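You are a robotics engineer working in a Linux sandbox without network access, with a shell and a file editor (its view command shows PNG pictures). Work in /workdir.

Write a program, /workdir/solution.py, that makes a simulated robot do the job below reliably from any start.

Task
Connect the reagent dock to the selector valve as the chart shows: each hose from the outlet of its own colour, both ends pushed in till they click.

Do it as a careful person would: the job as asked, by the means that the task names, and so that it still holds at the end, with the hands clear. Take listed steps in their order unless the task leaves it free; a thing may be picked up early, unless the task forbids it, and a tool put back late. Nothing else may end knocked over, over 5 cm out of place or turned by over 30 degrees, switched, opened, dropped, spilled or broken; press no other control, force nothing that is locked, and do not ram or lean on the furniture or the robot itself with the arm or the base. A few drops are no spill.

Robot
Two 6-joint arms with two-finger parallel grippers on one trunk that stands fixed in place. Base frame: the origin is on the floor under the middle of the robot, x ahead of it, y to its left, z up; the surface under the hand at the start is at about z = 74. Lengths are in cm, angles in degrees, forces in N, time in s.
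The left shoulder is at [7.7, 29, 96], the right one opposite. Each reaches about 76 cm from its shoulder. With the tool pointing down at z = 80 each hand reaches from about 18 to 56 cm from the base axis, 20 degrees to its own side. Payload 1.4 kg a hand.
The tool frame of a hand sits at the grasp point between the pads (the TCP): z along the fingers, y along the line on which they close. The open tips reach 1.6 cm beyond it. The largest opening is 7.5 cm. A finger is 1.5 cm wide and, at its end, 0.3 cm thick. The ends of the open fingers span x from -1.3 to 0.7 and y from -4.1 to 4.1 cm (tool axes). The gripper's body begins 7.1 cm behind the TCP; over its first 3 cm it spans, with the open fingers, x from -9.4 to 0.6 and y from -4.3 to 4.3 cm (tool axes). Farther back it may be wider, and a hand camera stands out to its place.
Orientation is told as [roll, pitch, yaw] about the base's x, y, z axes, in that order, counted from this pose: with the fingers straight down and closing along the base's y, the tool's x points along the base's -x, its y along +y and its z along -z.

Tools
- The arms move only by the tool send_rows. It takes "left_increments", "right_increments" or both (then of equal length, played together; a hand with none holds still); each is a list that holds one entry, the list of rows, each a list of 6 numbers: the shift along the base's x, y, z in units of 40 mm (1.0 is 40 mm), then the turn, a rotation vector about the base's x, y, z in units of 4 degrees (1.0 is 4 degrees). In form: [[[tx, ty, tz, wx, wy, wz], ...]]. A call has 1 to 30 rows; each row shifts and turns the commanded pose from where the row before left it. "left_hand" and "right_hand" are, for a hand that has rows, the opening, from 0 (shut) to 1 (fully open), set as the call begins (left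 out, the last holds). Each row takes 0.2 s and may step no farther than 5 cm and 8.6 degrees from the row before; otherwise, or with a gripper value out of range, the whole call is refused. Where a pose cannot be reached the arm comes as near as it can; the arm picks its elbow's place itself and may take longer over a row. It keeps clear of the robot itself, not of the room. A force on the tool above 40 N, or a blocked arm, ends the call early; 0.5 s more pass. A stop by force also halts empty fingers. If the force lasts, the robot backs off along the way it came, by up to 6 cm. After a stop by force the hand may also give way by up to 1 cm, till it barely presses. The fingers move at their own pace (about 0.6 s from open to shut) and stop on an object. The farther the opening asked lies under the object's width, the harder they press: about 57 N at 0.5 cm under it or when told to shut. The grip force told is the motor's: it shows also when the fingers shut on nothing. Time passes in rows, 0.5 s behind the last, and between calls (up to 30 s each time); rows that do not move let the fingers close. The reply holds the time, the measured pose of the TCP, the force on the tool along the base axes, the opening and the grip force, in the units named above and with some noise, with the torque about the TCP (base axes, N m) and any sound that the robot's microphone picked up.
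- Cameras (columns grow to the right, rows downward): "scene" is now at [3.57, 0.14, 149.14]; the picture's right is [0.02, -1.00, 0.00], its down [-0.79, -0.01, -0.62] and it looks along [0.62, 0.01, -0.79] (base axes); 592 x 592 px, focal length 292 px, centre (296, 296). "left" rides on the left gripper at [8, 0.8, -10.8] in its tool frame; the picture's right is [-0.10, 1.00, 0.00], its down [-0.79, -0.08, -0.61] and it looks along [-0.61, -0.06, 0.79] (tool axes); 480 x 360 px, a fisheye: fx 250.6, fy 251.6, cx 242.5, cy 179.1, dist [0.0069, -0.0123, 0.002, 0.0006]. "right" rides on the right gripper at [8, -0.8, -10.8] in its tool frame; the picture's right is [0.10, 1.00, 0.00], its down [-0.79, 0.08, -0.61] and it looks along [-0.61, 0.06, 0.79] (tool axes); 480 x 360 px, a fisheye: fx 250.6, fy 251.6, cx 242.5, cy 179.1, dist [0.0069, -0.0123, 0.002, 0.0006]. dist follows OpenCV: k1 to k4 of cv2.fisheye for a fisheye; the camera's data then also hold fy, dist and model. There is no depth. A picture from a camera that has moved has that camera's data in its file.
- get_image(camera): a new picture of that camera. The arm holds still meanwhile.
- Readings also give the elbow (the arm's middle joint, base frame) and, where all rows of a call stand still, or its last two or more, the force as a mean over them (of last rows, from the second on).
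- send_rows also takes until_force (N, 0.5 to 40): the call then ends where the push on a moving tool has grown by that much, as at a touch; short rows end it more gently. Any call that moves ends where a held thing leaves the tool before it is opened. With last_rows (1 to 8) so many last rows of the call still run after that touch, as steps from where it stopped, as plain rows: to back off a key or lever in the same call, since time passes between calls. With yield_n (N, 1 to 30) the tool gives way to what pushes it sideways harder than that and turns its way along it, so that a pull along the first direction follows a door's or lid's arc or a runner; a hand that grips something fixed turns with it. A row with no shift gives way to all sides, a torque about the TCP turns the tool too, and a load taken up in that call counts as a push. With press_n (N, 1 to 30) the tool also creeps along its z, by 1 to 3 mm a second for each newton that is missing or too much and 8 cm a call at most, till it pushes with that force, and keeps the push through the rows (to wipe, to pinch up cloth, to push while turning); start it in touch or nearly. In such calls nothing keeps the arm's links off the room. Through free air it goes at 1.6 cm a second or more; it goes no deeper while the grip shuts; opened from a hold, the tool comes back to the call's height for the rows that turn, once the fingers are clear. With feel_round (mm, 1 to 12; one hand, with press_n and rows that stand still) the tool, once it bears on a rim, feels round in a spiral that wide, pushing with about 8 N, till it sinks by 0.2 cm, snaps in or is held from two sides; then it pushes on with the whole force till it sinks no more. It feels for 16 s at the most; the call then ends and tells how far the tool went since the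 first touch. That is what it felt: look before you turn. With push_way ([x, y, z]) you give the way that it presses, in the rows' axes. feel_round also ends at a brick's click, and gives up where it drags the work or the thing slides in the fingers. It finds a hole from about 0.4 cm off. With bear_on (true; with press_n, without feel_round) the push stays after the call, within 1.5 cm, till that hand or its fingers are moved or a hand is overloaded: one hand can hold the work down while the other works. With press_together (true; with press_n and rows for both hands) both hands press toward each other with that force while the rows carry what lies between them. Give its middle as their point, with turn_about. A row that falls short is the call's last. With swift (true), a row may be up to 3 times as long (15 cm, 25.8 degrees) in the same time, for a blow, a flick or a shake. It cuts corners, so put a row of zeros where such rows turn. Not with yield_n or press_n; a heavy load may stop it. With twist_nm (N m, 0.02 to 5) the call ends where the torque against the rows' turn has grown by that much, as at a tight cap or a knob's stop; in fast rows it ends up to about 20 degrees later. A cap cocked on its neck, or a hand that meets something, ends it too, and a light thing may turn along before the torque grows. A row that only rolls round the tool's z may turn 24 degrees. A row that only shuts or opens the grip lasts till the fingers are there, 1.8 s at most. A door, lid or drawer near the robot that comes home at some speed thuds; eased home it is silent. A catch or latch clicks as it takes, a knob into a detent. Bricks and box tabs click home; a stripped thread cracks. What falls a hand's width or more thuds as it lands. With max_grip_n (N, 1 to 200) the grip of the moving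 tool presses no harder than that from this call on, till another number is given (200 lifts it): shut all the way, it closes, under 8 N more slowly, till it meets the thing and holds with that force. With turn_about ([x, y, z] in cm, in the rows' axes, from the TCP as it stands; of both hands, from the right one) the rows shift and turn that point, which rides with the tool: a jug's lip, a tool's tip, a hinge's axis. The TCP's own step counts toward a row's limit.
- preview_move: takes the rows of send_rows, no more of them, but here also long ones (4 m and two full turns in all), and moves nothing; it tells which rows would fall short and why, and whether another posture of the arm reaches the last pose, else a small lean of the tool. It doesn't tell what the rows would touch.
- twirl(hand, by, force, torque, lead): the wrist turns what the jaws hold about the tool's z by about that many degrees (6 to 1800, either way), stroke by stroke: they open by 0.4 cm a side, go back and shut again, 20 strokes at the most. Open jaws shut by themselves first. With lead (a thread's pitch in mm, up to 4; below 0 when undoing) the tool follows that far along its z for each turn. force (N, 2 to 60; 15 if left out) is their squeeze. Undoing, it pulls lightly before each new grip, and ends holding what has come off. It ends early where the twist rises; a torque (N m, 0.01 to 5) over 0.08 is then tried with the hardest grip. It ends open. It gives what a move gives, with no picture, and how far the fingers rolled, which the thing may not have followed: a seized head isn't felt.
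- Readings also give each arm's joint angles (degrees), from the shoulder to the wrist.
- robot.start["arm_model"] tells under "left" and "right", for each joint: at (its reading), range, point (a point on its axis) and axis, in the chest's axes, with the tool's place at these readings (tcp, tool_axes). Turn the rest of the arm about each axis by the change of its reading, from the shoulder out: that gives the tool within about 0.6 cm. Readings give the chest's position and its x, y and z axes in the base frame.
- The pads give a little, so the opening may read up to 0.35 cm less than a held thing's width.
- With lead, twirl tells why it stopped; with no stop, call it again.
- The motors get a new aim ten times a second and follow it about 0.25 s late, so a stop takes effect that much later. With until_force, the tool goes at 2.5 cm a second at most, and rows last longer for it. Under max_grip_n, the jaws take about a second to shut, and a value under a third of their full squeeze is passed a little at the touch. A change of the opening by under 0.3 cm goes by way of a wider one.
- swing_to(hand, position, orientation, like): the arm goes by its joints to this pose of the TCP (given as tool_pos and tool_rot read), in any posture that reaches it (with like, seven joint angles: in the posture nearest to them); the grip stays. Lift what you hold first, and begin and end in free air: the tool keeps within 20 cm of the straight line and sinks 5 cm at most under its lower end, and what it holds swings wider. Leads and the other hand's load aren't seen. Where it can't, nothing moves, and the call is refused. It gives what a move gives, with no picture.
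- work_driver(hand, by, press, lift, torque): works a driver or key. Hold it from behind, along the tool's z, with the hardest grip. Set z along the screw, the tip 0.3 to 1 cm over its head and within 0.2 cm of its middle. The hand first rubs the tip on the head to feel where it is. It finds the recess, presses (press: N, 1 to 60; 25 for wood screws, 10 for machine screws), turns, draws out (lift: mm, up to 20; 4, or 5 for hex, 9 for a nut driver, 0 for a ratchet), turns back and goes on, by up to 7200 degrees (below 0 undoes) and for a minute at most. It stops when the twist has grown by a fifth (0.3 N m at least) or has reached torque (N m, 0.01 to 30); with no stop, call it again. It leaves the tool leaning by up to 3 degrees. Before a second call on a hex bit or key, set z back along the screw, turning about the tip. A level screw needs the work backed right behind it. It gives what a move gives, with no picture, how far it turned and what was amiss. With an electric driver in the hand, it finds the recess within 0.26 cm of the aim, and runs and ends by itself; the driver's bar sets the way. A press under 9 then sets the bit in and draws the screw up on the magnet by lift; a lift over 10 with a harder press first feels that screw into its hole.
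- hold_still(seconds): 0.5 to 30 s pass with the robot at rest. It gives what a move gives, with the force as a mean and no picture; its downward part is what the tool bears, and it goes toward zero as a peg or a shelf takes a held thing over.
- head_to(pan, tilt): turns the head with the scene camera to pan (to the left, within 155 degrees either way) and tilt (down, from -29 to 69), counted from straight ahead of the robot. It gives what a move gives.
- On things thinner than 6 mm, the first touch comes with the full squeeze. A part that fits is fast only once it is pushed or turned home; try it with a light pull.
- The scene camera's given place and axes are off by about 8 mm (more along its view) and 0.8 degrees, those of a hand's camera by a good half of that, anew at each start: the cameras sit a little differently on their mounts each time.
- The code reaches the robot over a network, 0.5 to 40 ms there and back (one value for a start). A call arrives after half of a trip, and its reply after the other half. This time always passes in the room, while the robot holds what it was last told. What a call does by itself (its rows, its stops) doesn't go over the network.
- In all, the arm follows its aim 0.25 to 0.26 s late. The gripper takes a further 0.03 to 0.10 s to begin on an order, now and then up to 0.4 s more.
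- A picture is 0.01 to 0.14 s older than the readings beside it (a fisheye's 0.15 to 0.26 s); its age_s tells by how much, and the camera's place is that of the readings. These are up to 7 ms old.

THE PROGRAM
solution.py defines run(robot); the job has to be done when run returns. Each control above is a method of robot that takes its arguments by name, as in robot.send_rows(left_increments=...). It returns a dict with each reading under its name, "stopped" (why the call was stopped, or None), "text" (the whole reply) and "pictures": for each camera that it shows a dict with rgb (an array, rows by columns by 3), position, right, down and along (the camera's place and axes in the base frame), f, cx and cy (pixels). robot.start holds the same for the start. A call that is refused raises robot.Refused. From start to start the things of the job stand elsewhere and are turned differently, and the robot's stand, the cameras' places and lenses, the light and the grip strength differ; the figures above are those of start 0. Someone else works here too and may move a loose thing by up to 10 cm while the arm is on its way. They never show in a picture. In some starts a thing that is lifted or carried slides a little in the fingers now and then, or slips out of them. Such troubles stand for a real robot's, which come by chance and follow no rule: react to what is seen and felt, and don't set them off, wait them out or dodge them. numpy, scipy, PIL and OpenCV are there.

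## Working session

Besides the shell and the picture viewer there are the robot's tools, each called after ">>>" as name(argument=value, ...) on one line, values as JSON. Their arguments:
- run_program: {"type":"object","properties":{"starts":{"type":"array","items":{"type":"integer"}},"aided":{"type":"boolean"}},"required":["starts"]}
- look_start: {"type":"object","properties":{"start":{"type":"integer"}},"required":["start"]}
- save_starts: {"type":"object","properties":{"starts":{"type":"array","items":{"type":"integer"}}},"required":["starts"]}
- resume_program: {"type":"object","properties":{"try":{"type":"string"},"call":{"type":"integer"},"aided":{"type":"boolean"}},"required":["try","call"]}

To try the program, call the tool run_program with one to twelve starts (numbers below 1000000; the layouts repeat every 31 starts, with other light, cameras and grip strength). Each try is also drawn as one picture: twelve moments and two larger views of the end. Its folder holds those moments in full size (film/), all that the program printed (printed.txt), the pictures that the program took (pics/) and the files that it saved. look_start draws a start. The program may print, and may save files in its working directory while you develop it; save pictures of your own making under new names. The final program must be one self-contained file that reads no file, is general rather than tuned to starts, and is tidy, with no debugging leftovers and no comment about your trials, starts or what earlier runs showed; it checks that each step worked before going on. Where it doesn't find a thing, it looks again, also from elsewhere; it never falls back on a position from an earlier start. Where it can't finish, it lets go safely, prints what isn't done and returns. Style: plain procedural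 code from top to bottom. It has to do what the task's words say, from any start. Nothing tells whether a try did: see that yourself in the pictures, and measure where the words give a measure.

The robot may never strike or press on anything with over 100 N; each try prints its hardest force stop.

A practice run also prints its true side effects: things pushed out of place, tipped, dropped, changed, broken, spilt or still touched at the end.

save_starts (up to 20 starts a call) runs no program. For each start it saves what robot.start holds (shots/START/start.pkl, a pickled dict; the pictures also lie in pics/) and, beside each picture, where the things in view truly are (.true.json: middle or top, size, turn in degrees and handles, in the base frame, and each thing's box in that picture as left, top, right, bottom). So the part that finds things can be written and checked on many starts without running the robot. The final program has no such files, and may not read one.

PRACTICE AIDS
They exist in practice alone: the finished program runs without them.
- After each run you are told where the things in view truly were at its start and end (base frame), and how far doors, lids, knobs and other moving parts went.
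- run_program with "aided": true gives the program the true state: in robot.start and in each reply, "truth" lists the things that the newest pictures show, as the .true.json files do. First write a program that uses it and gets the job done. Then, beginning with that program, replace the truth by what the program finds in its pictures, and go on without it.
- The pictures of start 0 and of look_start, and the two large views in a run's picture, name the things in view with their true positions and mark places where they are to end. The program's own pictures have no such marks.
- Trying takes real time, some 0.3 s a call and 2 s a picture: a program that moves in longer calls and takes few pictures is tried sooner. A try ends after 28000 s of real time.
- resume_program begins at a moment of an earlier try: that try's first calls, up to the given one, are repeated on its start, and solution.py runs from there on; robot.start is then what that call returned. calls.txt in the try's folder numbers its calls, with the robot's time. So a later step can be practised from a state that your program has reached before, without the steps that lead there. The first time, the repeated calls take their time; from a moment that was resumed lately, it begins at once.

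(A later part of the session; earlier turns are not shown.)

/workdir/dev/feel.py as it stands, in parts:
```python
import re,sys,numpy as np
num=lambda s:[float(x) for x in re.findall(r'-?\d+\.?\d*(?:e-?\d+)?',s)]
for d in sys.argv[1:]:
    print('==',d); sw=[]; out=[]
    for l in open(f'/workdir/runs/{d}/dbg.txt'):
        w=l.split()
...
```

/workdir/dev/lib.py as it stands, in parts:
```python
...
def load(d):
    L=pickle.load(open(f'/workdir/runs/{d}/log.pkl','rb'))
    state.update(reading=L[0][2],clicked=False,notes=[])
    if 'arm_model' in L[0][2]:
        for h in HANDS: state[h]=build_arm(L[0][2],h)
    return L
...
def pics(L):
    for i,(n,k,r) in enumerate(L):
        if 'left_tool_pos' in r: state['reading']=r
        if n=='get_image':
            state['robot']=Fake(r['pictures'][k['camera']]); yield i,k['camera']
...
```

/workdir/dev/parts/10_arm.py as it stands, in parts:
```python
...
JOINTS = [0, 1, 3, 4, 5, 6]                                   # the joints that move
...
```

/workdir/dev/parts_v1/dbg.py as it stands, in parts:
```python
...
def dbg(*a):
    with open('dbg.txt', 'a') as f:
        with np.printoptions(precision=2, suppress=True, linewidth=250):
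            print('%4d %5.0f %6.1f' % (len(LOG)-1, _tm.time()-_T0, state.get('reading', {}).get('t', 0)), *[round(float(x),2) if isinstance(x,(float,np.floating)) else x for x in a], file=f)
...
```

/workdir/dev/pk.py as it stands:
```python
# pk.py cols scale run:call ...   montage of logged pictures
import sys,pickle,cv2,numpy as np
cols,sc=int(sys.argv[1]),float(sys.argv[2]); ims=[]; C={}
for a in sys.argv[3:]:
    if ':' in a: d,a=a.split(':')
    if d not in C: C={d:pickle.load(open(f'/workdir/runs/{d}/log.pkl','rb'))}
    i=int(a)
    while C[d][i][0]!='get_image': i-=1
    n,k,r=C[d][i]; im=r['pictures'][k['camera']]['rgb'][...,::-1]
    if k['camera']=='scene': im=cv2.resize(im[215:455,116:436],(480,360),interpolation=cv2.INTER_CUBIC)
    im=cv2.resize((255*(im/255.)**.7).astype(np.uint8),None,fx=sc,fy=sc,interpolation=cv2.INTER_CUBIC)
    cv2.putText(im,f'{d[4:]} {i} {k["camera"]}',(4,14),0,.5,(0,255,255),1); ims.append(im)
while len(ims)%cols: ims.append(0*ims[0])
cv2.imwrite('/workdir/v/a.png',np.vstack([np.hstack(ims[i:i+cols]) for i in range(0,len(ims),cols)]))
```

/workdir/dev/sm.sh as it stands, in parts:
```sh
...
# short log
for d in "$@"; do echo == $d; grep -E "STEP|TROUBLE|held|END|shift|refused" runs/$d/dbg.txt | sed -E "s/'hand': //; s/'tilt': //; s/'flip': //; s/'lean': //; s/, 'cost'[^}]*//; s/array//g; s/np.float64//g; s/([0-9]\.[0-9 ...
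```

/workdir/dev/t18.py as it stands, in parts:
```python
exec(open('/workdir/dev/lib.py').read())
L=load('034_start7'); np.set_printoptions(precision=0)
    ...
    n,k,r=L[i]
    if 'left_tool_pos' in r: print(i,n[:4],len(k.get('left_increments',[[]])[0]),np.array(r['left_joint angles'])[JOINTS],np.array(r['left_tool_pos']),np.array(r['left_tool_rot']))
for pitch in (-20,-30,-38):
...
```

```bash
cd /workdir; cat > dev/s2.py <<'E'
# s2.py run [from to] : compact step list
import sys,re
lo,hi=(int(sys.argv[2]),int(sys.argv[3])) if len(sys.argv)>2 else (0,9999)
out=''
for l in open(f'/workdir/runs/{sys.argv[1]}/dbg.txt'):
    w=l.split()
    if len(w)<4 or not w[0].isdigit() or not lo<=int(w[0])<=hi: continue
    l=l.replace('np.float64','')
    if w[3]=='STEP':
        head,tr=l.split(' true ')
        g=re.search(r"'hand': '(.)\w+', 'tilt': ([-\d.]+), 'flip': (.)\w+, 'lean': ([-\d.]+)",head)
        n=re.findall(r'-?\d+\.?\d*',head[head.index('STEP'):]); t=re.findall(r'-?\d+\.?\d*',tr)
        kind='NONE' if not g else 'plug' if 'cost' in head else 'shift' if 'array' in head else 'rake'
        to=re.findall(r'-?\d+\.?\d*',head[head.index('array'):]) if kind=='shift' else None
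        out+=f"\n{w[0]} {w[4][:3]} {w[5][0]} {float(n[0]):.0f},{float(n[1]):.0f} h{float(n[3]):.0f}"+(f" z{t[2]}" if t and float(t[2])>74.8 else '')+f" {kind}"+(f" {g[1]} t{float(g[2]):.0f}{'f' if g[3]=='T' else ''} l{float(g[4]):.0f}" if g else '')+(f" >{float(to[0]):.0f},{float(to[1]):.0f} h{float(to[3]):.0f}" if to else '')
    elif w[3]=='TROUBLE': out+=f" !{w[0]} "+re.sub(r'the arm was stopped: stopped in |\(the readings.*|; the comm.*|the |coupling |\(\w+ hand\): ','',' '.join(w[4:]))[:44]
    elif w[3]=='feel' and w[4]=='0.0': out+='.'
    elif w[3]=='push': out+='p'
    elif w[3]=='plugged': out+='+'
    elif w[3]=='lead': out+='B'
print('==',sys.argv[1],out.replace('..','f'))
E
python3 dev/s2.py 035_start18 0 500; python3 dev/tr.py 035_start18 | cut -c1-700; grep -E "hop|deep|gap| swing |set down" runs/035_start18/dbg.txt | awk '$1<60' | sed -E 's/ +/ /g; s/^ ([0-9]+) [0-9]+ [0-9.]+/\1/' | cut -c1-110 | tail -9
```

```text
== 035_start18  !40 row 2 arm was blocked !80 row 2 arm was blocked !121 row 2 arm was blocked
127 pur d 49,46 h79 shift l t0f l0 >35,46 h109
174 pur d 37,46 h147 shift l t0 l0 >31,46 h154
199 gre v 37,-27 h-89 plug r t27 l0fffp+
265 gre d 39,26 h86 plug l t27 l0fffffp+
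361 pur d 34,45 h157 shift l t0 l0 >31,46 h157
386 pur d 34,46 h157 shift l t0 l0 >31,46 h159
410 pur d 33,46 h157 shift l t0 l0 >30,46 h159
434 pur d 33,45 h159 plug l t27 l-15 !455 ports of dock cannot be made out
468 ora d 36,40 h84 shift l t0f l0 >29,40 h89
495 ora d 30,40 h87 plug l t27 l0
0: dock[53.2, 24.8]-85 3:valve[60.7, -6.2]-98 [40  (left hand the arm was bl] [80  (left hand the arm was bl] [121  (left hand the arm was bl] 448: dock[52.3, 24.6]-81 449: dock[49.6, 22.5]-66 782: dock[48.0, 21.8]-56 783: dock[47.8, 21.6]-54 
28 hop [-0.06 0. -0.09] 0.6 [-0.4, 0.6, 11.5]
32 hop [-0.11 -0.06 -0.49] 0.35 [-0.6, -0.1, 9.6]
33 deep [-0.13 0.11 -0.54]
34 gap 4.36
35 swing 0.0 0.0 0.0 [0. 0. 0.] [-4.1, -0.7, 12.5] 4.36 [([53.2, 24.8, 77.3], -85.0, 0)]
36 swing 5.0 0.25 0.0 [ 0.1 -0.04 0.49] [-3.9, -1.7, -8.5] 4.36 [([53.2, 24.8, 77.3], -85.0, 0)]
37 swing 10.0 0.5 0.0 [0.17 0. 0.69] [-4.2, -1.7, -15.3] 4.36 [([53.2, 24.8, 77.3], -85.0, 0)]
38 swing 15.0 0.75 0.0 [ 0.26 -0.02 0.87] [-3.3, -1.0, -18.3] 4.36 [([53.2, 24.8, 77.4], -85.0, 0)]
39 swing 15.8 1.0 0.0 [ 0.28 -0.13 0.94] [-3.0, 0.1, -21.1] 4.36 [([53.2, 24.8, 77.4], -85.0, 0)]
```

```bash
cd /workdir; python3 dev/s2.py 035_start24 | cut -c1-120; python3 dev/s2.py 035_start26 | cut -c1-120 | uniq -f1
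```

```text
== 035_start24 
11 pur d 49,38 h86 shift l t0f l10 >47,40 h75
36 pur d 47,40 h67 plug l t27 l0ffp+
88 pur v 48,-12 h-79 plug r t27 l15fp+
140 blu d 44,54 h77 shift l t0f l0 >41,52 h90
164 gre v 36,-21 h-94 plug r t27 l0fffp+
232 gre d 43,29 h77 plug l t27 l0ffp+
284 red d 36,42 h74 plug l t27 l0fp+
323 red v 53,-1 h-105 rake l t0 l26 !327 row 3 force on tool passed its limit at 40 N
332 red v 53,-1 h-104 rake l t0 l26 !336 row 4 force on tool passed its limit at 40 N
341 red v 53,-1 h-106 rake l t0 l26 !345 row 4 force on tool passed its limit at 40 N
350 red v 53,-1 h-104 rake l t0 l26 !354 row 4 force on tool passed its limit at 40 N
359 red v 53,-1 h-104 rake l t0 l26
379 blu v 37,-1 h-104 plug l t27 l0fp+
423 blu d 41,44 h96 plug l t27 l0ffp+
475 ora d 42,36 h120 shift l t0 l0 >40,40 h121
501 ora d 40,39 h123 plug l t27 l-8 !514 orange sits badly in fingers
519 ora d 41,40 h122 plug l t27 l-8fp+
558 ora v 42,-9 h-104 plug l t27 l0ffpp+
630 red v 52,-3 h-96 rake l t0 l26
649 red v 49,-2 h-112 shift l t0f l-10 >45,-2 h-108
678 red v 46,-2 h-118 plug l t27 l15ffffffff !809 red did not click into valve
822 red v 44,-2 h-173 NONE
825 red v 44,-2 h-173 NONE
828 red v 44,-2 h-172 NONE
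836 red v 45,-1 h-177 NONE
== 035_start26 
11 gre v 44,-26 h-83 plug r t27 l0fp+
54 gre d 44,26 h94 plug l t27 l0ffp+
107 pur v 35,-31 h-93 plug r t27 l0fp+
146 pur d 52,18 h94 z74.9 rake l t0 l26
165 pur d 52,18 h97 z74.9 rake l t0 l26
186 pur d 52,18 h94 z74.9 rake l t0 l26
204 pur d 52,18 h93 z74.9 rake l t0 l26
240 ora v 44,-36 h-84 plug r t27 l0fp+
283 ora d 44,17 h90 plug l t27 l0fp+
326 blu v 42,-21 h-97 plug r t27 l0fffp+
391 blu d 37,31 h101 plug l t27 l0fp+
432 red v 31,-25 h-89 plug r t27 l0fp+
473 red d 31,28 h115 plug l t27 l0fppfppfppfppffff !610 red did not click into dock
622 red d 34,29 h165 plug l t27 l0fffp+
689 pur d 52,22 h91 z74.9 rake l t0 l26
707 pur d 52,22 h91 z75.0 rake l t0 l26
725 pur d 52,22 h92 z74.9 rake l t0 l26 !733 row 3 force on tool passed its limit at 40 N
738 pur d 52,22 h92 z74.9 rake l t0 l26
756 pur d 52,22 h91 z74.9 rake l t0 l26
```

```bash
cd /workdir; python3 dev/tr.py 035_start24 325 327; grep -E " rake|raked" runs/035_start26/dbg.txt | sed -E 's/ +/ /g' | cut -c1-100 | head -4; python3 dev/pk.py 4 0.8 035_start26:146 $(grep -E " rake " runs/035_start26/dbg.txt | head -1| awk '{print $1-5, $1+1}') 689 035_start24:323 678 690 822
```

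```text
325 l 6 [49.5  0.2 81.7] [-26.4   0.3  73.6] [ 1.  -1.6  3.8] 3.41 
326 get_image left
327 l 5 [50.8 -0.5 79.8] [-25.9   0.   74. ] [ 4.8 -3.9 -0.1] 3.37 row 3 (left hand): the force on the tool passed i
 157 700 213.6 rake [-0.72 0.06 1.99] ([50.9, 18.7, 74.9], 173.0, 75)
 159 713 215.5 raked [-5.23 0.23 1.59] ([49.9, 18.9, 74.9], -179.0, 78)
 178 775 244.0 rake [-0.63 0.29 1.41] ([50.8, 18.9, 74.9], 176.0, 74)
 180 788 245.9 raked [-5.19 0.47 1.42] ([50.9, 19.0, 74.9], -179.0, 78)
```

View /workdir/v/a.png

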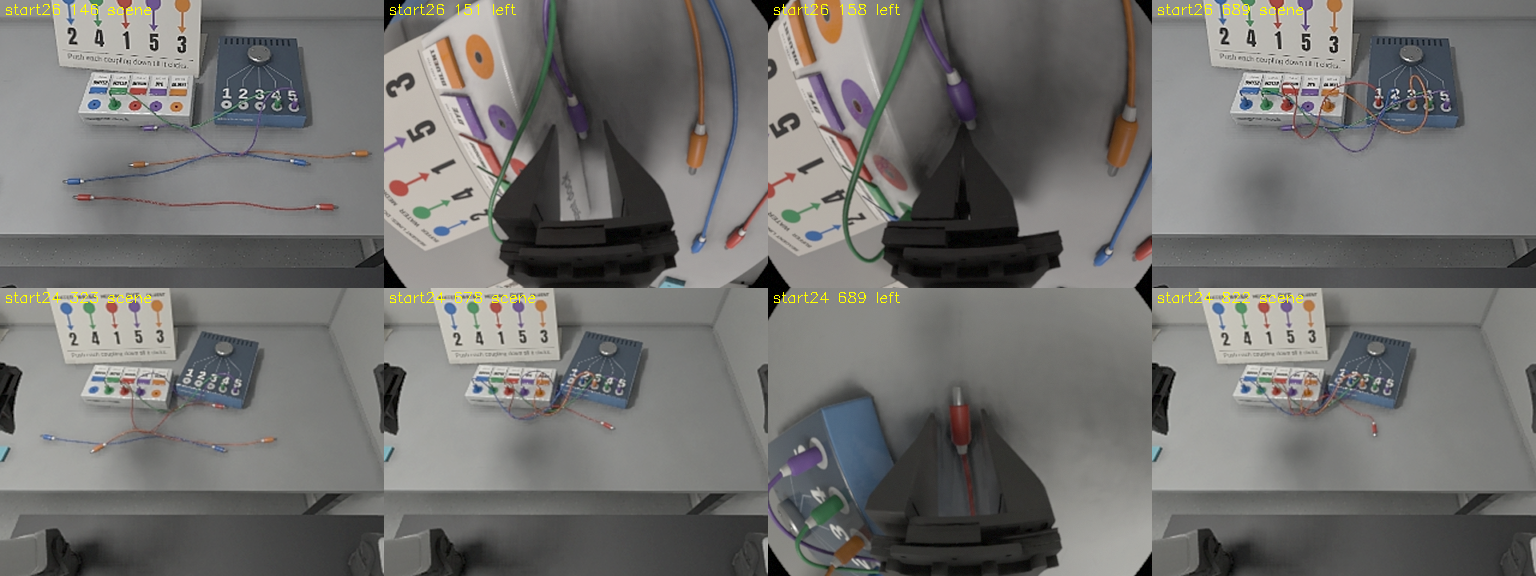

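```bash
cd /workdir; cat > dev/t19.py <<'E'
exec(open('/workdir/dev/lib.py').read())
import re
np.set_printoptions(precision=0)
for d,i in (('035_start24',327),('035_start26',733)):
    L=load(d); r=L[i][2]; print(np.array(r['left_joint angles'])[JOINTS],np.array(r['left_tool_pos']),np.array(r['left_torque'])*10,np.array(r['left_elbow']))
for d in ('035_start24','035_start26','035_start10','035_start22','035_start7'):
    ls=[l for l in open(f'/workdir/runs/{d}/dbg.txt')]; a=0
    for i,l in enumerate(ls):
        if ' STEP ' in l: a=i
        if 'did not click' in l:
            seg=ls[a:i]; print(d,ls[a].split()[0],l[20:].strip()[12:], [re.sub(r'.*ahead',' a',x).replace('nose ','').strip() for x in seg if ' held ' in x])
            o=[]
            for k,x in enumerate(seg):
                if (' feel ' in x and (k+1==len(seg) or ' feel ' not in seg[k+1] or ' feel 0.0' in seg[k+1] and ' feel 0.0' not in x)):
                    n=[float(v) for v in re.findall(r'-?\d+\.?\d*',x[x.index('feel'):])]
                    o.append(f"{n[0]}:{n[1]:.1f},{n[2]:.1f},{n[3]:.1f}>{n[4]},{n[5]},{n[6]} t{n[8]:.0f}" if len(n)>9 else '?')
            print('   ',' | '.join(o[:4]))
E
python3 dev/t19.py
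```

```text
[ 32.  46.  88.  21.  97. 104.] [51. -1. 80.] [ 1. -1.  1.] [ 24.  19. 114.]
[  2.  37. 115.   4.  90.  90.] [51. 24. 77.] [-0.  2. -0.] [ 24.  29. 117.]
035_start24 678 d coupling did not click into the valve ['a 0.39 below 1.63 [1.98 0.   2.93] gap 1.21']
    1.6:0.9,-0.2,-0.1>59.2,8.4,82.7 t6 | 1.6:0.8,-0.1,-0.1>59.1,8.7,82.7 t6 | 1.4:0.6,0.1,-0.1>58.9,8.6,82.6 t7 | 1.4:0.6,-0.1,0.0>59.0,8.6,82.6 t7
035_start26 473 d coupling did not click into the dock ['a 0.44 below 0.87 [2.41 0.1  2.19] gap 1.17']
    0.8:0.1,-0.1,-0.2>54.4,21.5,82.4 t5 | 1.0:0.2,-0.3,-0.3>54.5,21.6,82.2 t8 | 0.8:0.2,-0.0,-0.3>54.5,21.6,82.3 t8 | 0.8:0.6,0.1,-0.3>54.5,21.6,82.3 t10
035_start10 234 ange coupling did not click into the dock ['a 0.64 below 1.19 [2.39 0.57 2.58] gap 1.19']
    1.6:0.7,-0.1,-0.0>54.1,18.4,82.6 t1 | 1.6:0.8,-0.1,-0.1>54.2,18.7,82.6 t2 | 1.6:0.8,-0.1,-0.1>54.2,18.2,82.6 t2 | 1.4:0.6,-0.1,0.1>54.0,18.6,82.6 t1
035_start10 519 ange coupling did not click into the dock ['a 0.65 below 0.78 [2.62 0.   2.23] gap 1.2']
    1.6:0.7,0.0,-0.1>54.4,19.3,82.6 t10 | 1.4:0.8,0.0,-0.3>54.4,19.6,82.3 t10 | 1.4:0.8,0.2,-0.2>54.3,19.2,82.6 t16 | 1.6:0.8,-0.1,-0.2>53.6,19.3,82.6 t16
035_start22 344 ue coupling did not click into the valve ['a 0.15 below 1.23 [ 1.88 -0.31  2.5 ] gap 1.22']
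    0.2:-0.8,-0.1,0.1>50.5,-0.9,82.7 t4 | 1.4:0.6,-0.2,-0.3>51.8,-0.8,82.5 t21 | 1.4:0.7,-0.2,-0.3>51.8,-1.4,82.5 t20 | 1.4:0.7,-0.2,-0.3>51.8,-1.1,82.5 t21
035_start7 512 d coupling did not click into the dock ['a 0.72 below 0.78 [2.72 0.14 2.23] gap 1.2']
    0.8:0.2,0.0,-0.2>52.0,29.8,82.4 t6 | 1.4:0.6,-0.1,-0.2>52.2,30.2,82.6 t20 | 1.2:0.7,0.0,-0.2>52.2,29.8,82.5 t20 | 1.4:0.7,0.1,-0.3>52.3,29.8,82.5 t20
```

```bash
cd /workdir; awk '$1>678 && $1<760' runs/035_start24/dbg.txt | grep -E "wide|near" | sed -E 's/ +/ /g; s/array//g; s/np.float64//g; s/([0-9]\.[0-9][0-9])[0-9]+/\1/g; s/^ ([0-9]+) [0-9]+ [0-9.]+/\1/' | cut -c1-180 | head -4;  awk '$1>234 && $1<262' runs/035_start10/dbg.txt | grep -E "look|off|near" | sed -E 's/ +/ /g; s/array//g; s/np.float64//g; s/([0-9]\.[0-9][0-9])[0-9]+/\1/g; s/^ ([0-9]+) [0-9]+ [0-9.]+/\1/' | cut -c1-170; python3 dev/pk.py 3 0.9 035_start24:$(awk '$1>678 && /near/{print $1}' runs/035_start24/dbg.txt | sed -n 2p) 035_start10:$(awk '$1>234 && /held/{print $1; exit}' runs/035_start10/dbg.txt) $(awk '$1>234 && /near/{print $1}' runs/035_start10/dbg.txt | sed -n 2p)
```

```text
696 wide None [0, 0]
698 wide (([58.75, 8.26, 80.24]), ([-6.42, 0.37, 0.32])) ((0.69), ([0.97, 0.81, 0.61, 0.78, 0.78]))
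700 near None [0, 0] nose [56.04 8.88 83.32] true ([55.9, 9.1, 85.6], 158.0, 6)
703 near None [0, 0] nose [58.09 8.2 82.32] true ([57.9, 8.3, 84.6], 158.0, 5)
237 look (([39.49, 41.88, 74.09]), 115) agree 0.73 true ([40.1, 41.6, 74.6], 21.0, 90)
240 look (([39.64, 41.73, 74.31]), 116) agree 0.73 true ([40.1, 41.6, 74.6], 21.0, 90)
244 look (([39.7 , 41.8 , 74.44]), 116) agree 0.77 true ([40.1, 41.6, 74.6], 21.0, 90)
244 off 0.17 0.04 0.04 True
246 look (([39.7 , 41.88, 74.3 ]), 112) agree 0.53 true ([39.7, 41.6, 74.7], 21.0, 90)
254 near (([54.19, 19.45, 78.92]), ([-3.39, 1.55, -0.5 ])) ((0.71), ([0.5 , 0.67, 0.81, 0.81, 0.94])) nose [51.98 19.14 82.6 ] true ([51.6, 18.5, 86.1], 161.0, 2)
257 near (([53.97, 19.23, 79.08]), ([-3.59, 2.59, -1.23])) ((0.45), ([0.11, 0.53, 0.75, 0.5 , 0.89])) nose [53.54 19.31 80.89] true ([53.3, 18.9, 84.4], 161.0, 2)
```

View /workdir/v/a.png

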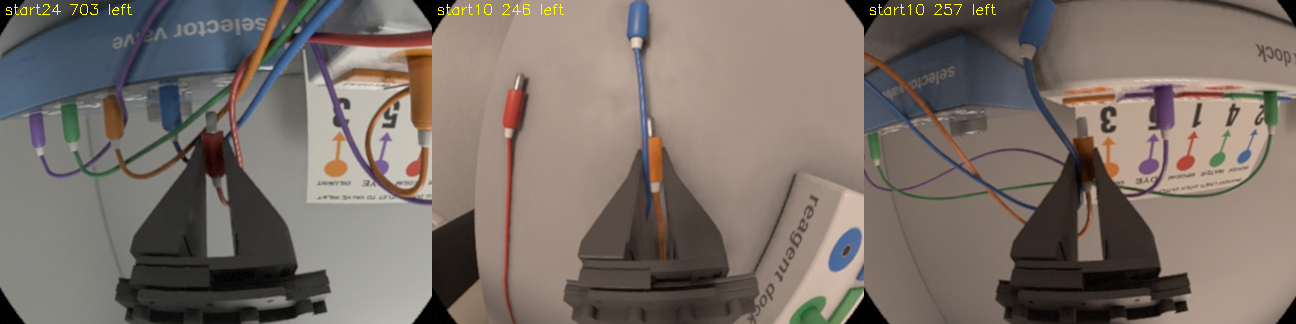

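```bash
cd /workdir; python3 dev/s2.py 035_start7 | grep -E "pur|==" | cut -c1-100; python3 dev/s2.py 035_start22 | grep -E "ora|!" | cut -c1-100; python3 dev/pk.py 4 0.7 035_start7:$(awk '/do not get down/{print $1; exit}' runs/035_start7/dbg.txt) $(awk '/do not get down/{print $1}' runs/035_start7/dbg.txt | sed -n 4p) 035_start22:$(awk '/do not get down/{print $1; exit}' runs/035_start22/dbg.txt) $(awk '/do not get down/{print $1}' runs/035_start22/dbg.txt | sed -n 4p); for s in 7 22; do grep " off " runs/035_start$s/dbg.txt | awk '$5>0.9 || $6>.8 || $7>.8 {printf "%s:%s,%s,%s ",$1,$5,$6,$7}'; echo; done
```

```text
== 035_start7 
67 pur d 51,52 h79 shift l t0f l0 >43,52 h91 !72 purple is not where it was
77 pur d 51,52 h80 shift l t0f l0 >43,52 h92 !79 row 6 arm was blocked !82 park row 15 arm was block
86 pur d 51,52 h79 shift l t0f l0 >43,52 h91 !91 purple does not lie as it seemed to
96 pur d 51,52 h-98 shift l t0 l0 >44,50 h-102 !99 purple does not lie as it seemed to
104 pur d 51,52 h82 shift l t0f l0 >44,52 h90 !133 fingers do not get down round purple couplin
138 pur d 53,52 h69 shift l t0f l10 >43,52 h91 !161 fingers do not get down round purple couplin
696 pur d 53,52 h69 shift l t0f l10 >43,52 h91 !710 fingers do not get down round purple couplin
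715 pur d 53,52 h69 shift l t0f l10 >43,52 h91
742 pur d 42,52 h88 plug l t27 l0fp+
784 pur v 45,-0 h-73 plug r t27 l15 !825 fingers do not get down round purple couplin
830 pur v 45,-0 h-73 plug r t27 l15 !871 fingers do not get down round purple couplin
876 pur v 45,-0 h-73 plug r t27 l15ffp+
171 ora d 46,47 h76 shift l t0f l0 >33,45 h111
344 blu v 42,-6 h-111 plug l t27 l15fppfffffff !495 blue did not click into valve
564 ora d 34,43 h129 plug l t27 l0 !602 fingers do not get down round orange couplin
607 ora d 34,43 h129 plug l t27 l0 !641 fingers do not get down round orange couplin
646 ora d 34,43 h129 plug l t27 l0 !679 fingers do not get down round orange couplin
684 ora d 34,43 h129 plug l t27 l0 !719 fingers do not get down round orange couplin
724 ora d 34,43 h129 plug l t27 l0 !757 fingers do not get down round orange couplin
856 ora d 34,43 h129 plug l t27 l0fp+
896 ora v 42,-6 h-106 plug l t27 l0 !919 ports of valve cannot be made out
931 ora v 42,-8 h-171 shift l t27f l0 >33,-9 h-171
959 ora v 33,-8 h176 plug r t27 l0fffp+
117:0.94,0.54,2.1 132:5.38,0.76,0.17 148:1.77,0.03,0.01 160:2.44,0.53,0.44 709:2.21,0.5,0.14 798:-0.08,0.65,0.84 
184:-0.67,0.85,0.27 196:1.43,1.59,0.16 293:0.67,0.58,1.03 578:0.6,0.98,0.87 590:1.57,0.6,0.19 601:0.79,0.95,0.91 617:0.75,1.0,0.85 628:0.64,1.02,0.84 640:0.72,0.89,0.88 656:0.82,0.74,0.85 667:0.79,0.83,0.85 678:0.75,0.84,0.87 694:0.75,0.87,0.86 706:1.16,0.59,0.46 734:0.68,0.79,0.87 745:0.77,0.68,0.81 756:0.68,0.72,0.84 
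```

View /workdir/v/a.png

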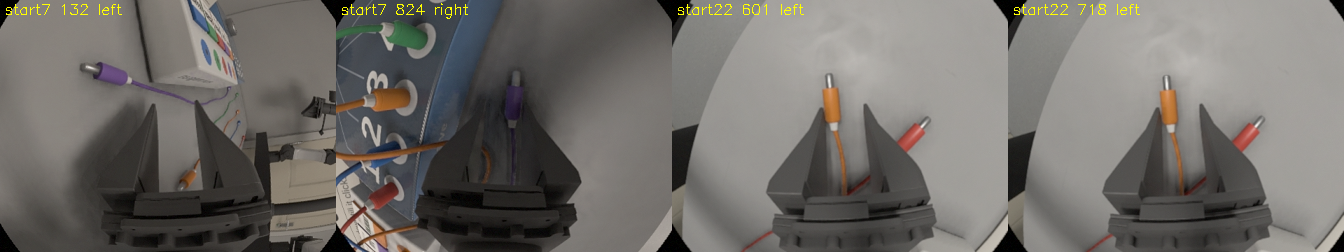

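```bash
cd /workdir; wc -l dev/parts/*.py; cat dev/mk.sh; cat dev/parts/10_arm.py
```

```text
  284 dev/parts/10_arm.py
  365 dev/parts/20_see.py
  198 dev/parts/30_plan.py
  509 dev/parts/40_act.py
   30 dev/parts/dbg.py
 1386 total
#!/bin/bash
# dev build; extra python lines as arguments
cd /workdir; cat dev/parts/[0-9]*.py dev/parts/dbg.py > solution.py; for l in "$@"; do echo "$l" >> solution.py; done; python3 -m py_compile solution.py && echo built
import cv2
import numpy as np
from scipy.ndimage import map_coordinates
from scipy.optimize import least_squares, linear_sum_assignment
from scipy.spatial.transform import Rotation

# Lengths are in cm, angles in degrees, forces in N.
UP = np.array([0.0, 0.0, 1.0])
HANDS = ("left", "right")
SIDE = {"left": 1.0, "right": -1.0}
JOINTS = [0, 1, 3, 4, 5, 6]                                   # the joints that move
STIFFNESS = np.array([80.0, 80.0, 80.0, 10.0, 10.0, 10.0])    # N m per radian
DEAD_BAND = np.array([0.3, 1.4, 1.0, 1.25, 0.85, 0.85])        # how far friction makes a joint trail

TABLE = 74.0
TOP = 80.2                                                    # the top of the dock and of the valve
COLOURS = {"blue": (220, 22, 0.45), "green": (136, 35, 0.32), "red": (1, 11, 0.55),    # hue, its tolerance,
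           "purple": (262, 22, 0.28), "orange": (24, 11, 0.5)}                         # vividness
DEVICES = {"dock": dict(pitch=5.3, radius=1.58, front=2.8, depth=13.5, width=28.0),
           "valve": dict(pitch=4.3, radius=1.32, front=2.8, depth=28.0, width=23.0)}
RADIUS, BODY, NOSE = 0.7, 3.0, 1.2                            # a coupling's coloured body and its metal nose
SEEN_RADIUS, SEEN_BODY = 0.68, 2.9                            # how large its colour shows in a picture
FINGERTIP = np.array([0.7, 0.0, 1.6])                         # the fingers' corner that the camera sees (tool axes)
HOSE_REACH = 45.0                                             # how far from its port a free end can lie
PARK_PITCH = -15.0
CARTRIDGE = 4.36                                              # the width of a cartridge in the dock
TRIES = 12                                                    # the most steps spent on one hose
GRIP_TILT = 27.0                                              # the fingers point this far toward a held nose
CLEAR = 91.0                                                  # the height at which a hand passes over everything
PARK = {"left": np.array([26.0, 38.0, 108.0]), "right": np.array([26.0, -32.0, 108.0])}

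state = {}


class Trouble(Exception):
    """A step did not work and has to be tried anew."""


# ---------------------------------------------------------------- geometry

def unit(v):
    v = np.asarray(v, float)
    return v / (np.linalg.norm(v, axis=-1, keepdims=True) + 1e-12)


def turn(vector):
    return cv2.Rodrigues(np.radians(np.asarray(vector, float)))[0]


def turn_vector(matrix):
    return Rotation.from_matrix(matrix).as_rotvec(degrees=True)


def tool_axes(roll, pitch, yaw):
    return turn([0, 0, yaw]) @ turn([0, pitch, 0]) @ turn([roll, 0, 0]) @ np.diag([-1.0, 1.0, -1.0])


def level(heading):
    return np.array([np.cos(np.radians(heading)), np.sin(np.radians(heading)), 0.0])


def heading_of(v):
    return float(np.degrees(np.arctan2(v[1], v[0])))


def wrap(angle):
    return (angle + 180.0) % 360.0 - 180.0


# ---------------------------------------------------------------- the arms

def build_arm(start, hand):
    model = start["arm_model"][hand]
    chest = np.array(start["chest position"], float)
    u, _, vt = np.linalg.svd(np.array(model["tool_axes"], float).T)
    arm = {key: np.array(model[key], float)[JOINTS] for key in ("at", "range", "point", "axis")}
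    arm.update(point=arm["point"] + chest, axis=unit(arm["axis"]), tcp=np.array(model["tcp"]) + chest,
               axes=u @ vt, aim=arm["at"].copy(), band=np.array([DEAD_BAND, DEAD_BAND]), camera_shift=np.zeros(3),
               port_miss=np.array([-0.3, 0.0]), plugged=0)
    return arm


def forward(hand, q):
    """The tool's place, its axes and the Jacobian (cm and radians, per radian) at these joint angles."""
    arm = state[hand]
    axes, shift, points, pivots = np.eye(3), np.zeros(3), [], []
    for point, axis, angle in zip(arm["point"], arm["axis"], q - arm["at"]):
        points.append(axes @ point + shift)
        pivots.append(axes @ axis)
        step = turn(axis * angle)
        shift, axes = axes @ (point - step @ point) + shift, axes @ step
    place = axes @ arm["tcp"] + shift
    pivots = np.array(pivots)
    return place, axes @ arm["axes"], np.vstack([np.cross(pivots, place - np.array(points)).T, pivots.T])


def inverse(hand, place, axes, seed=None, margin=0.0, lever=20.0):
    """Joint angles for a tool pose, and by how much they miss it; a turn counts as its way at the lever's end."""
    arm = state[hand]
    low, high = arm["range"][:, 0] + margin, arm["range"][:, 1] - margin
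    q = np.clip(arm["at"] if seed is None else seed, low, high)
    weight = np.array([1.0, 1.0, 1.0, lever, lever, lever])
    best, least = q, np.inf
    for _ in range(40):
        now, now_axes, jacobian = forward(hand, q)
        error = np.r_[place - now, np.radians(turn_vector(axes @ now_axes.T))] * weight
        miss = float(np.linalg.norm(error))
        if miss < least:
            best, least = q, miss
        jacobian = jacobian * weight[:, None]
        descent = jacobian.T @ error
        jacobian[:, ((q <= low) & (descent < 0)) | ((q >= high) & (descent > 0))] = 0.0
        step = np.degrees(np.linalg.solve(jacobian.T @ jacobian + (0.5 + 2.0 * miss) * np.eye(6), jacobian.T @ error))
        if miss < 1e-3 or np.abs(step).max() < 1e-3:
            break
        q = np.clip(q + step * min(1.0, 25.0 / np.abs(step).max()), low, high)
    return best, least


def nearest(hand, place, axes, seed):
    """Joint angles for a tool pose; where it is out of reach, its place counts for more than its axes."""
    q, miss = inverse(hand, place, axes, seed, 1.0)
    return q if miss < 0.2 else inverse(hand, place, axes, q, 1.0, 4.0)[0]


def tool_pose(hand):
    return np.array(state["reading"][hand + "_tool_pos"], float), tool_axes(*state["reading"][hand + "_tool_rot"])


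def joints(hand):
    return np.array(state["reading"][hand + "_joint angles"], float)[JOINTS]


def posture(hand):
    """The joint angles at which the arm's model has the tool where it is read."""
    return inverse(hand, *tool_pose(hand), joints(hand))[0]


def gap(hand):
    return state["reading"][hand + "_finger_gap"]


def take_reply(reply):
    state["reading"] = reply
    heard = [line for line in reply["text"].lower().splitlines() if line.startswith("heard")]
    state["clicked"] |= any("snap" in line or "click" in line for line in heard)
    return reply


def rows_through(hand, aims):
    """Rows that lead the commanded pose through these joint angles."""
    rows = []
    place, axes, _ = forward(hand, state[hand]["aim"])
    for q in aims:
        next_place, next_axes, _ = forward(hand, q)
        shift, spin = next_place - place, turn_vector(next_axes @ axes.T)
        count = int(np.ceil(max(np.linalg.norm(shift) / 4.9, np.linalg.norm(spin) / 8.5, 1e-6)))
        rows += [[float(v) for v in np.r_[shift, spin] / 4.0 / count]] * count
        place, axes = next_place, next_axes
    return rows


def play(paths, rest=0, **options):
    """Leads one hand or both through lists of joint aims, then rests for so many rows."""
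    rows = {hand: rows_through(hand, aims) for hand, aims in paths.items()}
    count = max(len(r) for r in rows.values()) + rest
    for first in range(0, count, 30):
        chunk = {hand + "_increments": [(r + [[0.0] * 6] * (count - len(r)))[first:first + 30]]
                 for hand, r in rows.items()}
        reply = take_reply(state["robot"].send_rows(**chunk, **options))
        if reply["stopped"]:
            for hand in paths:
                state[hand]["aim"] = posture(hand)
            raise Trouble("the arm was stopped: " + reply["stopped"])
    for hand, aims in paths.items():
        if len(aims):
            state[hand]["aim"] = np.array(aims[-1])


def line_to(hand, place, axes, seed, step=4.0):
    """Joint angles along a straight line from the pose at the seed angles."""
    start, start_axes, _ = forward(hand, seed)
    spin = turn_vector(axes @ start_axes.T)
    count = int(np.ceil(max(np.linalg.norm(place - start) / step, np.linalg.norm(spin) / 8.0, 1e-6)))
    path = []
    for part in np.arange(1, count + 1) / count:
        seed = nearest(hand, start + part * (place - start), turn(spin * part) @ start_axes, seed)
        path.append(seed)
    return path


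def with_lead(hand, start, path):
    """Adds to each joint angle the lead that friction will take off it."""
    arm = state[hand]
    aims = []
    for before, q in zip([start] + path[:-1], path):
        way = np.clip((q - before) / 0.12, -1.0, 1.0)
        aim = q + way * np.where(way > 0, arm["band"][0], arm["band"][1])
        aims.append(np.clip(aim, arm["range"][:, 0] + 0.3, arm["range"][:, 1] - 0.3))
    return aims


def go(hand, place, axes, step=4.0, rest=2, free=True, **options):
    """Moves the tool along a straight line; in free air the end's miss teaches the joints' friction."""
    arm = state[hand]
    start = posture(hand)
    path = line_to(hand, place, axes, start, step)
    play({hand: with_lead(hand, start, path)}, rest, **options)
    if free and rest >= 2:
        now = posture(hand)
        last = path[-1] - ([start] + path)[-2]
        for j in np.nonzero(np.abs(last) > 0.12)[0]:
            way = 0 if last[j] > 0 else 1
            short = (path[-1][j] - now[j]) * np.sign(last[j])
            arm["band"][way, j] = np.clip(arm["band"][way, j] + 0.7 * short, 0.2 * DEAD_BAND[j], 2.0 * DEAD_BAND[j])


def settle(hand, place, axes, within=0.15):
    """Moves the tool to a pose, corrects once if it missed, and rests long enough for a sharp picture."""
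    go(hand, place, axes, rest=3)
    if np.linalg.norm(tool_pose(hand)[0] - place) > within:
        go(hand, place, axes, rest=3)


def sweep_to(hand, place, axes, **options):
    """Moves through free air by the joints, which keeps them within their ranges while the tool turns far."""
    start = posture(hand)
    end = nearest(hand, place, axes, None)
    from_place = forward(hand, start)[0]
    count = int(np.ceil(max(np.linalg.norm(place - from_place) / 3.5, np.abs(end - start).max() / 6.0, 1e-6)))
    path = []
    for part in np.arange(1, count + 1) / count:
        q = start + part * (end - start)
        at, at_axes, _ = forward(hand, q)
        sag = from_place[2] + part * (place[2] - from_place[2]) - at[2]
        path.append(nearest(hand, at + sag * UP, at_axes, q) if sag > 0.5 else q)
    places = np.array([forward(hand, q)[0] for q in path])
    if np.linalg.norm(places[-1] - place) > 2.0 or places[:, 2].min() < min(from_place[2], place[2]) - 1.5:
        raise Trouble("the %s arm has no free way to its next pose" % hand)
    play({hand: with_lead(hand, start, path)}, **options)


def push_lead(hand, q, force, at):
    """How far the soft joints must be led on for the tool to push with this force at this point (tool axes)."""
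    _, axes, jacobian = forward(hand, q)
    return np.degrees(jacobian.T @ np.r_[force, np.cross(axes @ at, force)] / 100.0 / STIFFNESS)


def touch_down(hand, place, axes, out):
    """Lowers the tool to a place that should lie just under the table's top, and on till it meets something."""
    height = (tool_pose(hand)[0] - place) @ out
    borne = None
    for above in [*np.arange(0.7, height - 0.4, 1.0)[::-1], 0.0, -0.4, -0.8, -1.2]:
        go(hand, place + above * out, axes, step=0.6, rest=1, free=False)
        force = state["reading"][hand + "_force"][2]
        held_up = (tool_pose(hand)[0] - place) @ out - above
        dbg('    down', above, held_up, state['reading'][hand + '_force'])  # DBG
        if held_up + (force - (force if borne is None else borne)) / 25.0 > (0.35 if above <= 0 else 1.0):
            return
        borne = force if borne is None else borne


def park(hand):
    """Takes the hand out of the scene camera's view; this also renews the knowledge of its commanded pose."""
    place, axes = PARK[hand], tool_axes(0, PARK_PITCH, 0)
    for _ in range(3):
        now, now_axes = tool_pose(hand)
        try:
            if now[2] < CLEAR:
                go(hand, now + (CLEAR - now[2]) * UP, now_axes, rest=0)
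            sweep_to(hand, place - UP, axes, rest=1)
            break
        except Trouble as trouble:
            print("On the way aside:", trouble)
            dbg('TROUBLE park', trouble)  # DBG
            go(hand, tool_pose(hand)[0] + 2.0 * UP - 2.0 * now_axes[:, 2], now_axes, **{hand + "_hand": 0.7})
    aim, _ = inverse(hand, place, axes)
    try:
        take_reply(state["robot"].swing_to(hand=hand, position=place.tolist(), orientation=[0.0, PARK_PITCH, 0.0],
                                           like=np.insert(aim, 2, 0.0).round(1).tolist()))
        state[hand]["aim"] = aim
    except state["robot"].Refused:
        dbg('  swing refused')  # DBG
        sweep_to(hand, place, axes, rest=2)
```

```bash
cd /workdir; cat dev/parts/30_plan.py
```

```text
# ---------------------------------------------------------------- planning

def grip_pose(coupling, grip):
    """The tool's pose for pinching a lying coupling, and the way in which the tool leaves it."""
    heading, tilt = coupling["heading"] + 180.0 * grip["flip"], grip["tilt"]
    leaning = turn(grip["lean"] * level(heading))
    below = 1.6 * np.cos(np.radians(tilt)) + 0.35 * np.sin(np.radians(tilt)) - RADIUS
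    place = coupling["middle"] - (0.17 + 0.016 * tilt) * level(heading) + below * leaning @ UP
    return place, leaning @ tool_axes(0, tilt, heading - 180.0), leaning @ UP


def plug_pose(port, yaw, nose, tilt=np.eye(3), pitch=GRIP_TILT - 90.0):
    """The tool's pose that has the held coupling upright with its nose (tool axes) at this place."""
    axes = turn(np.degrees(np.cross(UP, tilt @ UP))) @ tool_axes(0, pitch, yaw)
    return port - axes @ nose, axes


def gripper_outline():
    """Points on the half-open gripper and its camera, in tool axes."""
    fingers = [(x, side * (1.6 + 2.35 * part), 1.6 - 8.7 * part) for side in (-1, 1)
               for part in np.linspace(0, 1, 8) for x in (0.7, 0.2 - 4.4 * part, -0.35 - 8.7 * part)]
    body = [(x, y, z) for x in np.linspace(0.6, -9.4, 5) for y in np.linspace(-4.5, 4.5, 4) for z in (-7.1, -10.1)]
    camera = [(8.0 + x, y, -10.8 + z) for x in (-2, 4) for y in (-3, 3) for z in (-4, 2)]
    return np.array(fingers + body + camera)


def faces_of(device, points):
    """How far points lie outside a device's front, back, left and right, and these faces' outward headings."""
    ahead = (points - device["middle"]) @ level(device["facing"]) + device["front"]
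    left = (points - device["middle"]) @ level(device["facing"] + 90.0)
    outside = [-ahead, ahead - device["depth"], left - device["width"] / 2, -left - device["width"] / 2]
    return np.array(outside), device["facing"] + np.array([180.0, 0.0, 90.0, -90.0])


def room(place, axes):
    """How far the gripper in this pose keeps from the dock, the valve and the couplings that stand in them."""
    points = place + gripper_outline() @ axes.T
    gaps = []
    for name, device in state["devices"].items():
        gaps.append(np.maximum(faces_of(device, points)[0].max(0), points[:, 2] - TOP - 0.6).min())
        for colour, port in device["port"].items():
            if name not in state["open"][colour]:
                beside = np.linalg.norm((points - ports_of(device)[port])[:, :2], axis=1) - 1.5
                gaps.append(np.maximum(beside, points[:, 2] - TOP - 5.5).min())
    return min(gaps)


def reaches(hand, place, axes):
    return inverse(hand, place, axes, None, 4.0)[1] < 0.05


def can_grip(coupling, grip):
    place, axes, out = grip_pose(coupling, grip)
    return (room(place, axes) > 0.8 + 0.7 * coupling.get("bumps", 0)
            and all(reaches(grip["hand"], place + rise * out, axes) for rise in (0.0, 6.0)))


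def plug_yaw(hand, name, colour):
    """The way that this hand can face while it plugs this port, or None if it cannot reach it."""
    device = state["devices"][name]
    known = device.setdefault("yaws", {})
    if (hand, colour) not in known:
        port, nose = ports_of(device)[device["port"][colour]], np.array([3.6, 0.0, 2.7])
        yaws = device["facing"] - SIDE[hand] * np.array([0.0, 8.0, 16.0, 24.0, 32.0])
        known[hand, colour] = next((yaw for yaw in yaws if all(
            reaches(hand, *plug_pose(port + ahead * level(yaw) + rise * UP, yaw, nose))
            for ahead, rise in ((2.0, -2.5), (-6.0, 7.0)))), None)
    return known[hand, colour]


def plugging_grip(coupling, name):
    """The best grip from which this coupling can go straight into the device, or None."""
    grips = []
    for hand in HANDS:
        yaw = plug_yaw(hand, name, coupling["colour"])
        if yaw is not None:
            askew = abs(yaw - state["devices"][name]["facing"])
            grips += [dict(hand=hand, tilt=GRIP_TILT, flip=False, lean=lean, cost=abs(lean) / 8.0 + askew / 12.0)
                      for lean in (0.0, -8.0, 8.0, -15.0, 15.0, -21.0, 21.0)]
    return next((grip for grip in sorted(grips, key=lambda grip: grip["cost"]) if can_grip(coupling, grip)), None)


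def crowding(coupling, picture):
    """How much of the other hoses lies where the fingers would come down."""
    along, across = np.mgrid[-2.4:2.5:0.3, -1.8:1.9:0.3]
    places = (coupling["middle"] + along[..., None] * level(coupling["heading"])
              + across[..., None] * level(coupling["heading"] + 90.0))
    others = sum(sample(picture["share"][colour], to_pixels(picture, places))
                 for colour in COLOURS if colour != coupling["colour"])
    return float(np.nan_to_num(others).clip(0.1).mean() - 0.1)


def free_spots(coupling, picture):
    """Places on the table to which a coupling can be drawn, the best first."""
    dock, valve = state["devices"]["dock"], state["devices"]["valve"]
    row = min(dock["middle"][0], valve["middle"][0])
    trail = coupling["middle"] - 15.0 * level(coupling["heading"])
    anchors = [ports_of(device)[device["port"][coupling["colour"]]] for name, device in state["devices"].items()
               if name not in state["open"][coupling["colour"]]]
    spots = []
    for x in np.arange(row - 22.0, row - 7.5, 1.0):
        for y in np.arange(valve["middle"][1] - 22.0, dock["middle"][1] + 22.0, 2.0):
            middle = np.array([x, y, TABLE + RADIUS])
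            way = np.linalg.norm(middle - coupling["middle"])
            if way > 2.5 and all(np.linalg.norm(middle - port) < HOSE_REACH for port in anchors):
                slack = max(0.0, 15.0 - np.linalg.norm(middle - trail))
                for bend in (0.0, -18.0, 18.0):
                    spot = dict(colour=coupling["colour"], middle=middle, heading=heading_of(middle - trail) + bend)
                    spot["cost"] = (way + 2.0 * slack + 200.0 * crowding(spot, picture) + abs(bend) / 12.0
                                    + abs(wrap(spot["heading"] - coupling["heading"])) / 8.0)
                    spots.append(spot)
    return sorted(spots, key=lambda spot: spot["cost"])


def plan_shift(coupling, name, picture):
    """A grip for a coupling that lies badly, and a spot for it from which it can be taken for plugging."""
    grips = [dict(hand=hand, tilt=tilt, flip=flip, lean=lean) for lean in (0.0, -10.0, 10.0, -20.0, 20.0)
             for tilt in (0.0, 12.0, GRIP_TILT) for flip in (False, True) for hand in HANDS]
    grips = [grip for grip in grips if can_grip(coupling, grip)][:4]
    for spot in free_spots(coupling, picture)[:400] if grips else []:
        strays = [dict(spot, middle=spot["middle"] + [1.0, side, 0.0], heading=spot["heading"] + 6.0 * side)
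                  for side in (-1.5, 1.5)]
        if all(plugging_grip(stray, name) for stray in strays):
            for grip in grips:
                if can_grip(spot, grip):
                    return grip, spot
    return None


def plan_rake(coupling):
    """For a coupling too close to a device for any grip: how the shut fingers can get in behind it, or None."""
    outside, headings = min((faces_of(device, coupling["middle"]) for device in state["devices"].values()),
                            key=lambda faces: faces[0].max())
    distance, away = outside.max(), headings[outside.argmax()]
    clear = dict(middle=coupling["middle"] + max(3.0 - distance, 0.0) * level(away), heading=away + 90.0)
    for lean, tilt in ((26.0, 0.0), (20.0, 0.0), (32.0, 0.0), (26.0, 15.0), (20.0, 15.0)) if distance < 6.0 else ():
        for hand in HANDS:
            for flip in (False, True):
                grip = dict(hand=hand, tilt=tilt, flip=flip, lean=-lean if flip else lean)
                if can_grip(clear, grip):
                    return grip, away, distance
    return None


def runs_under_dock(coupling):
    """How far behind the dock's front the hose of a coupling at its left side goes in under it; 0 for any other."""
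    front, _, beside, _ = faces_of(state["devices"]["dock"], coupling["middle"])[0]
    return max(-front - 0.17 * beside, 0.0) if 0.0 < beside < 12.0 else 0.0


def after_drag(coupling, port):
    """Where a hose's free end will lie once the other end is in this port."""
    away = (coupling["middle"] - port) * [1, 1, 0]
    drag = np.linalg.norm(away) - HOSE_REACH + 1.0
    if drag < 2.0:
        return coupling, 0.0
    return dict(coupling, middle=coupling["middle"] - drag * unit(away), heading=heading_of(away)), drag


def loose_couplings(picture):
    """The couplings that lie on the table, by colour, from left to right."""
    row = min(device["middle"][0] for device in state["devices"].values())
    loose = {}
    for colour, ends in state["open"].items():
        if ends:
            share = without_devices(picture, colour, 2.0 if picture.get("model") == "fisheye" else 0.15)
            found = find_couplings(picture, share, (row - 34.0, -55.0), (row + 20.0, 68.0), cell=0.25)[:len(ends)]
            for end in found:
                end["colour"] = colour
                for note in state["notes"]:
                    if note["colour"] == colour and np.linalg.norm(note["middle"] - end["middle"]) < 1.2:
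                        end.update(note)
            loose[colour] = sorted(found, key=lambda end: -end["middle"][1])
    return loose


def next_steps(picture):
    """What could be done next, the best first: a loose coupling and the device that it is to go into."""
    steps = []
    for colour, ends in loose_couplings(picture).items():
        names = state["open"][colour]
        if len(ends) < len(names):
            between = np.mean([device["middle"][1] for device in state["devices"].values()])
            names = ["dock" if end["middle"][1] > between else "valve" for end in ends]
        for i, (end, name) in enumerate(zip(ends, names)):
            grip = plugging_grip(end, name)
            cost = grip["cost"] if grip else 5.0
            if len(ends) == 2:
                device = state["devices"][name]
                other, drag = after_drag(ends[1 - i], ports_of(device)[device["port"][colour]])
                other_grip = plugging_grip(other, names[1 - i])
                cost += 0.4 * drag + (other_grip["cost"] if other_grip else 5.0)
            rank = -100.0 * (len(state["open"][colour]) == 1) - np.mean([end["middle"][0] for end in ends])
            steps.append(dict(coupling=end, name=name, grip=grip, order=(state["tries"][colour] // 6, rank, cost)))
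    return sorted((step for step in steps if state["tries"][step["coupling"]["colour"]] < TRIES),
                  key=lambda step: step["order"])
```

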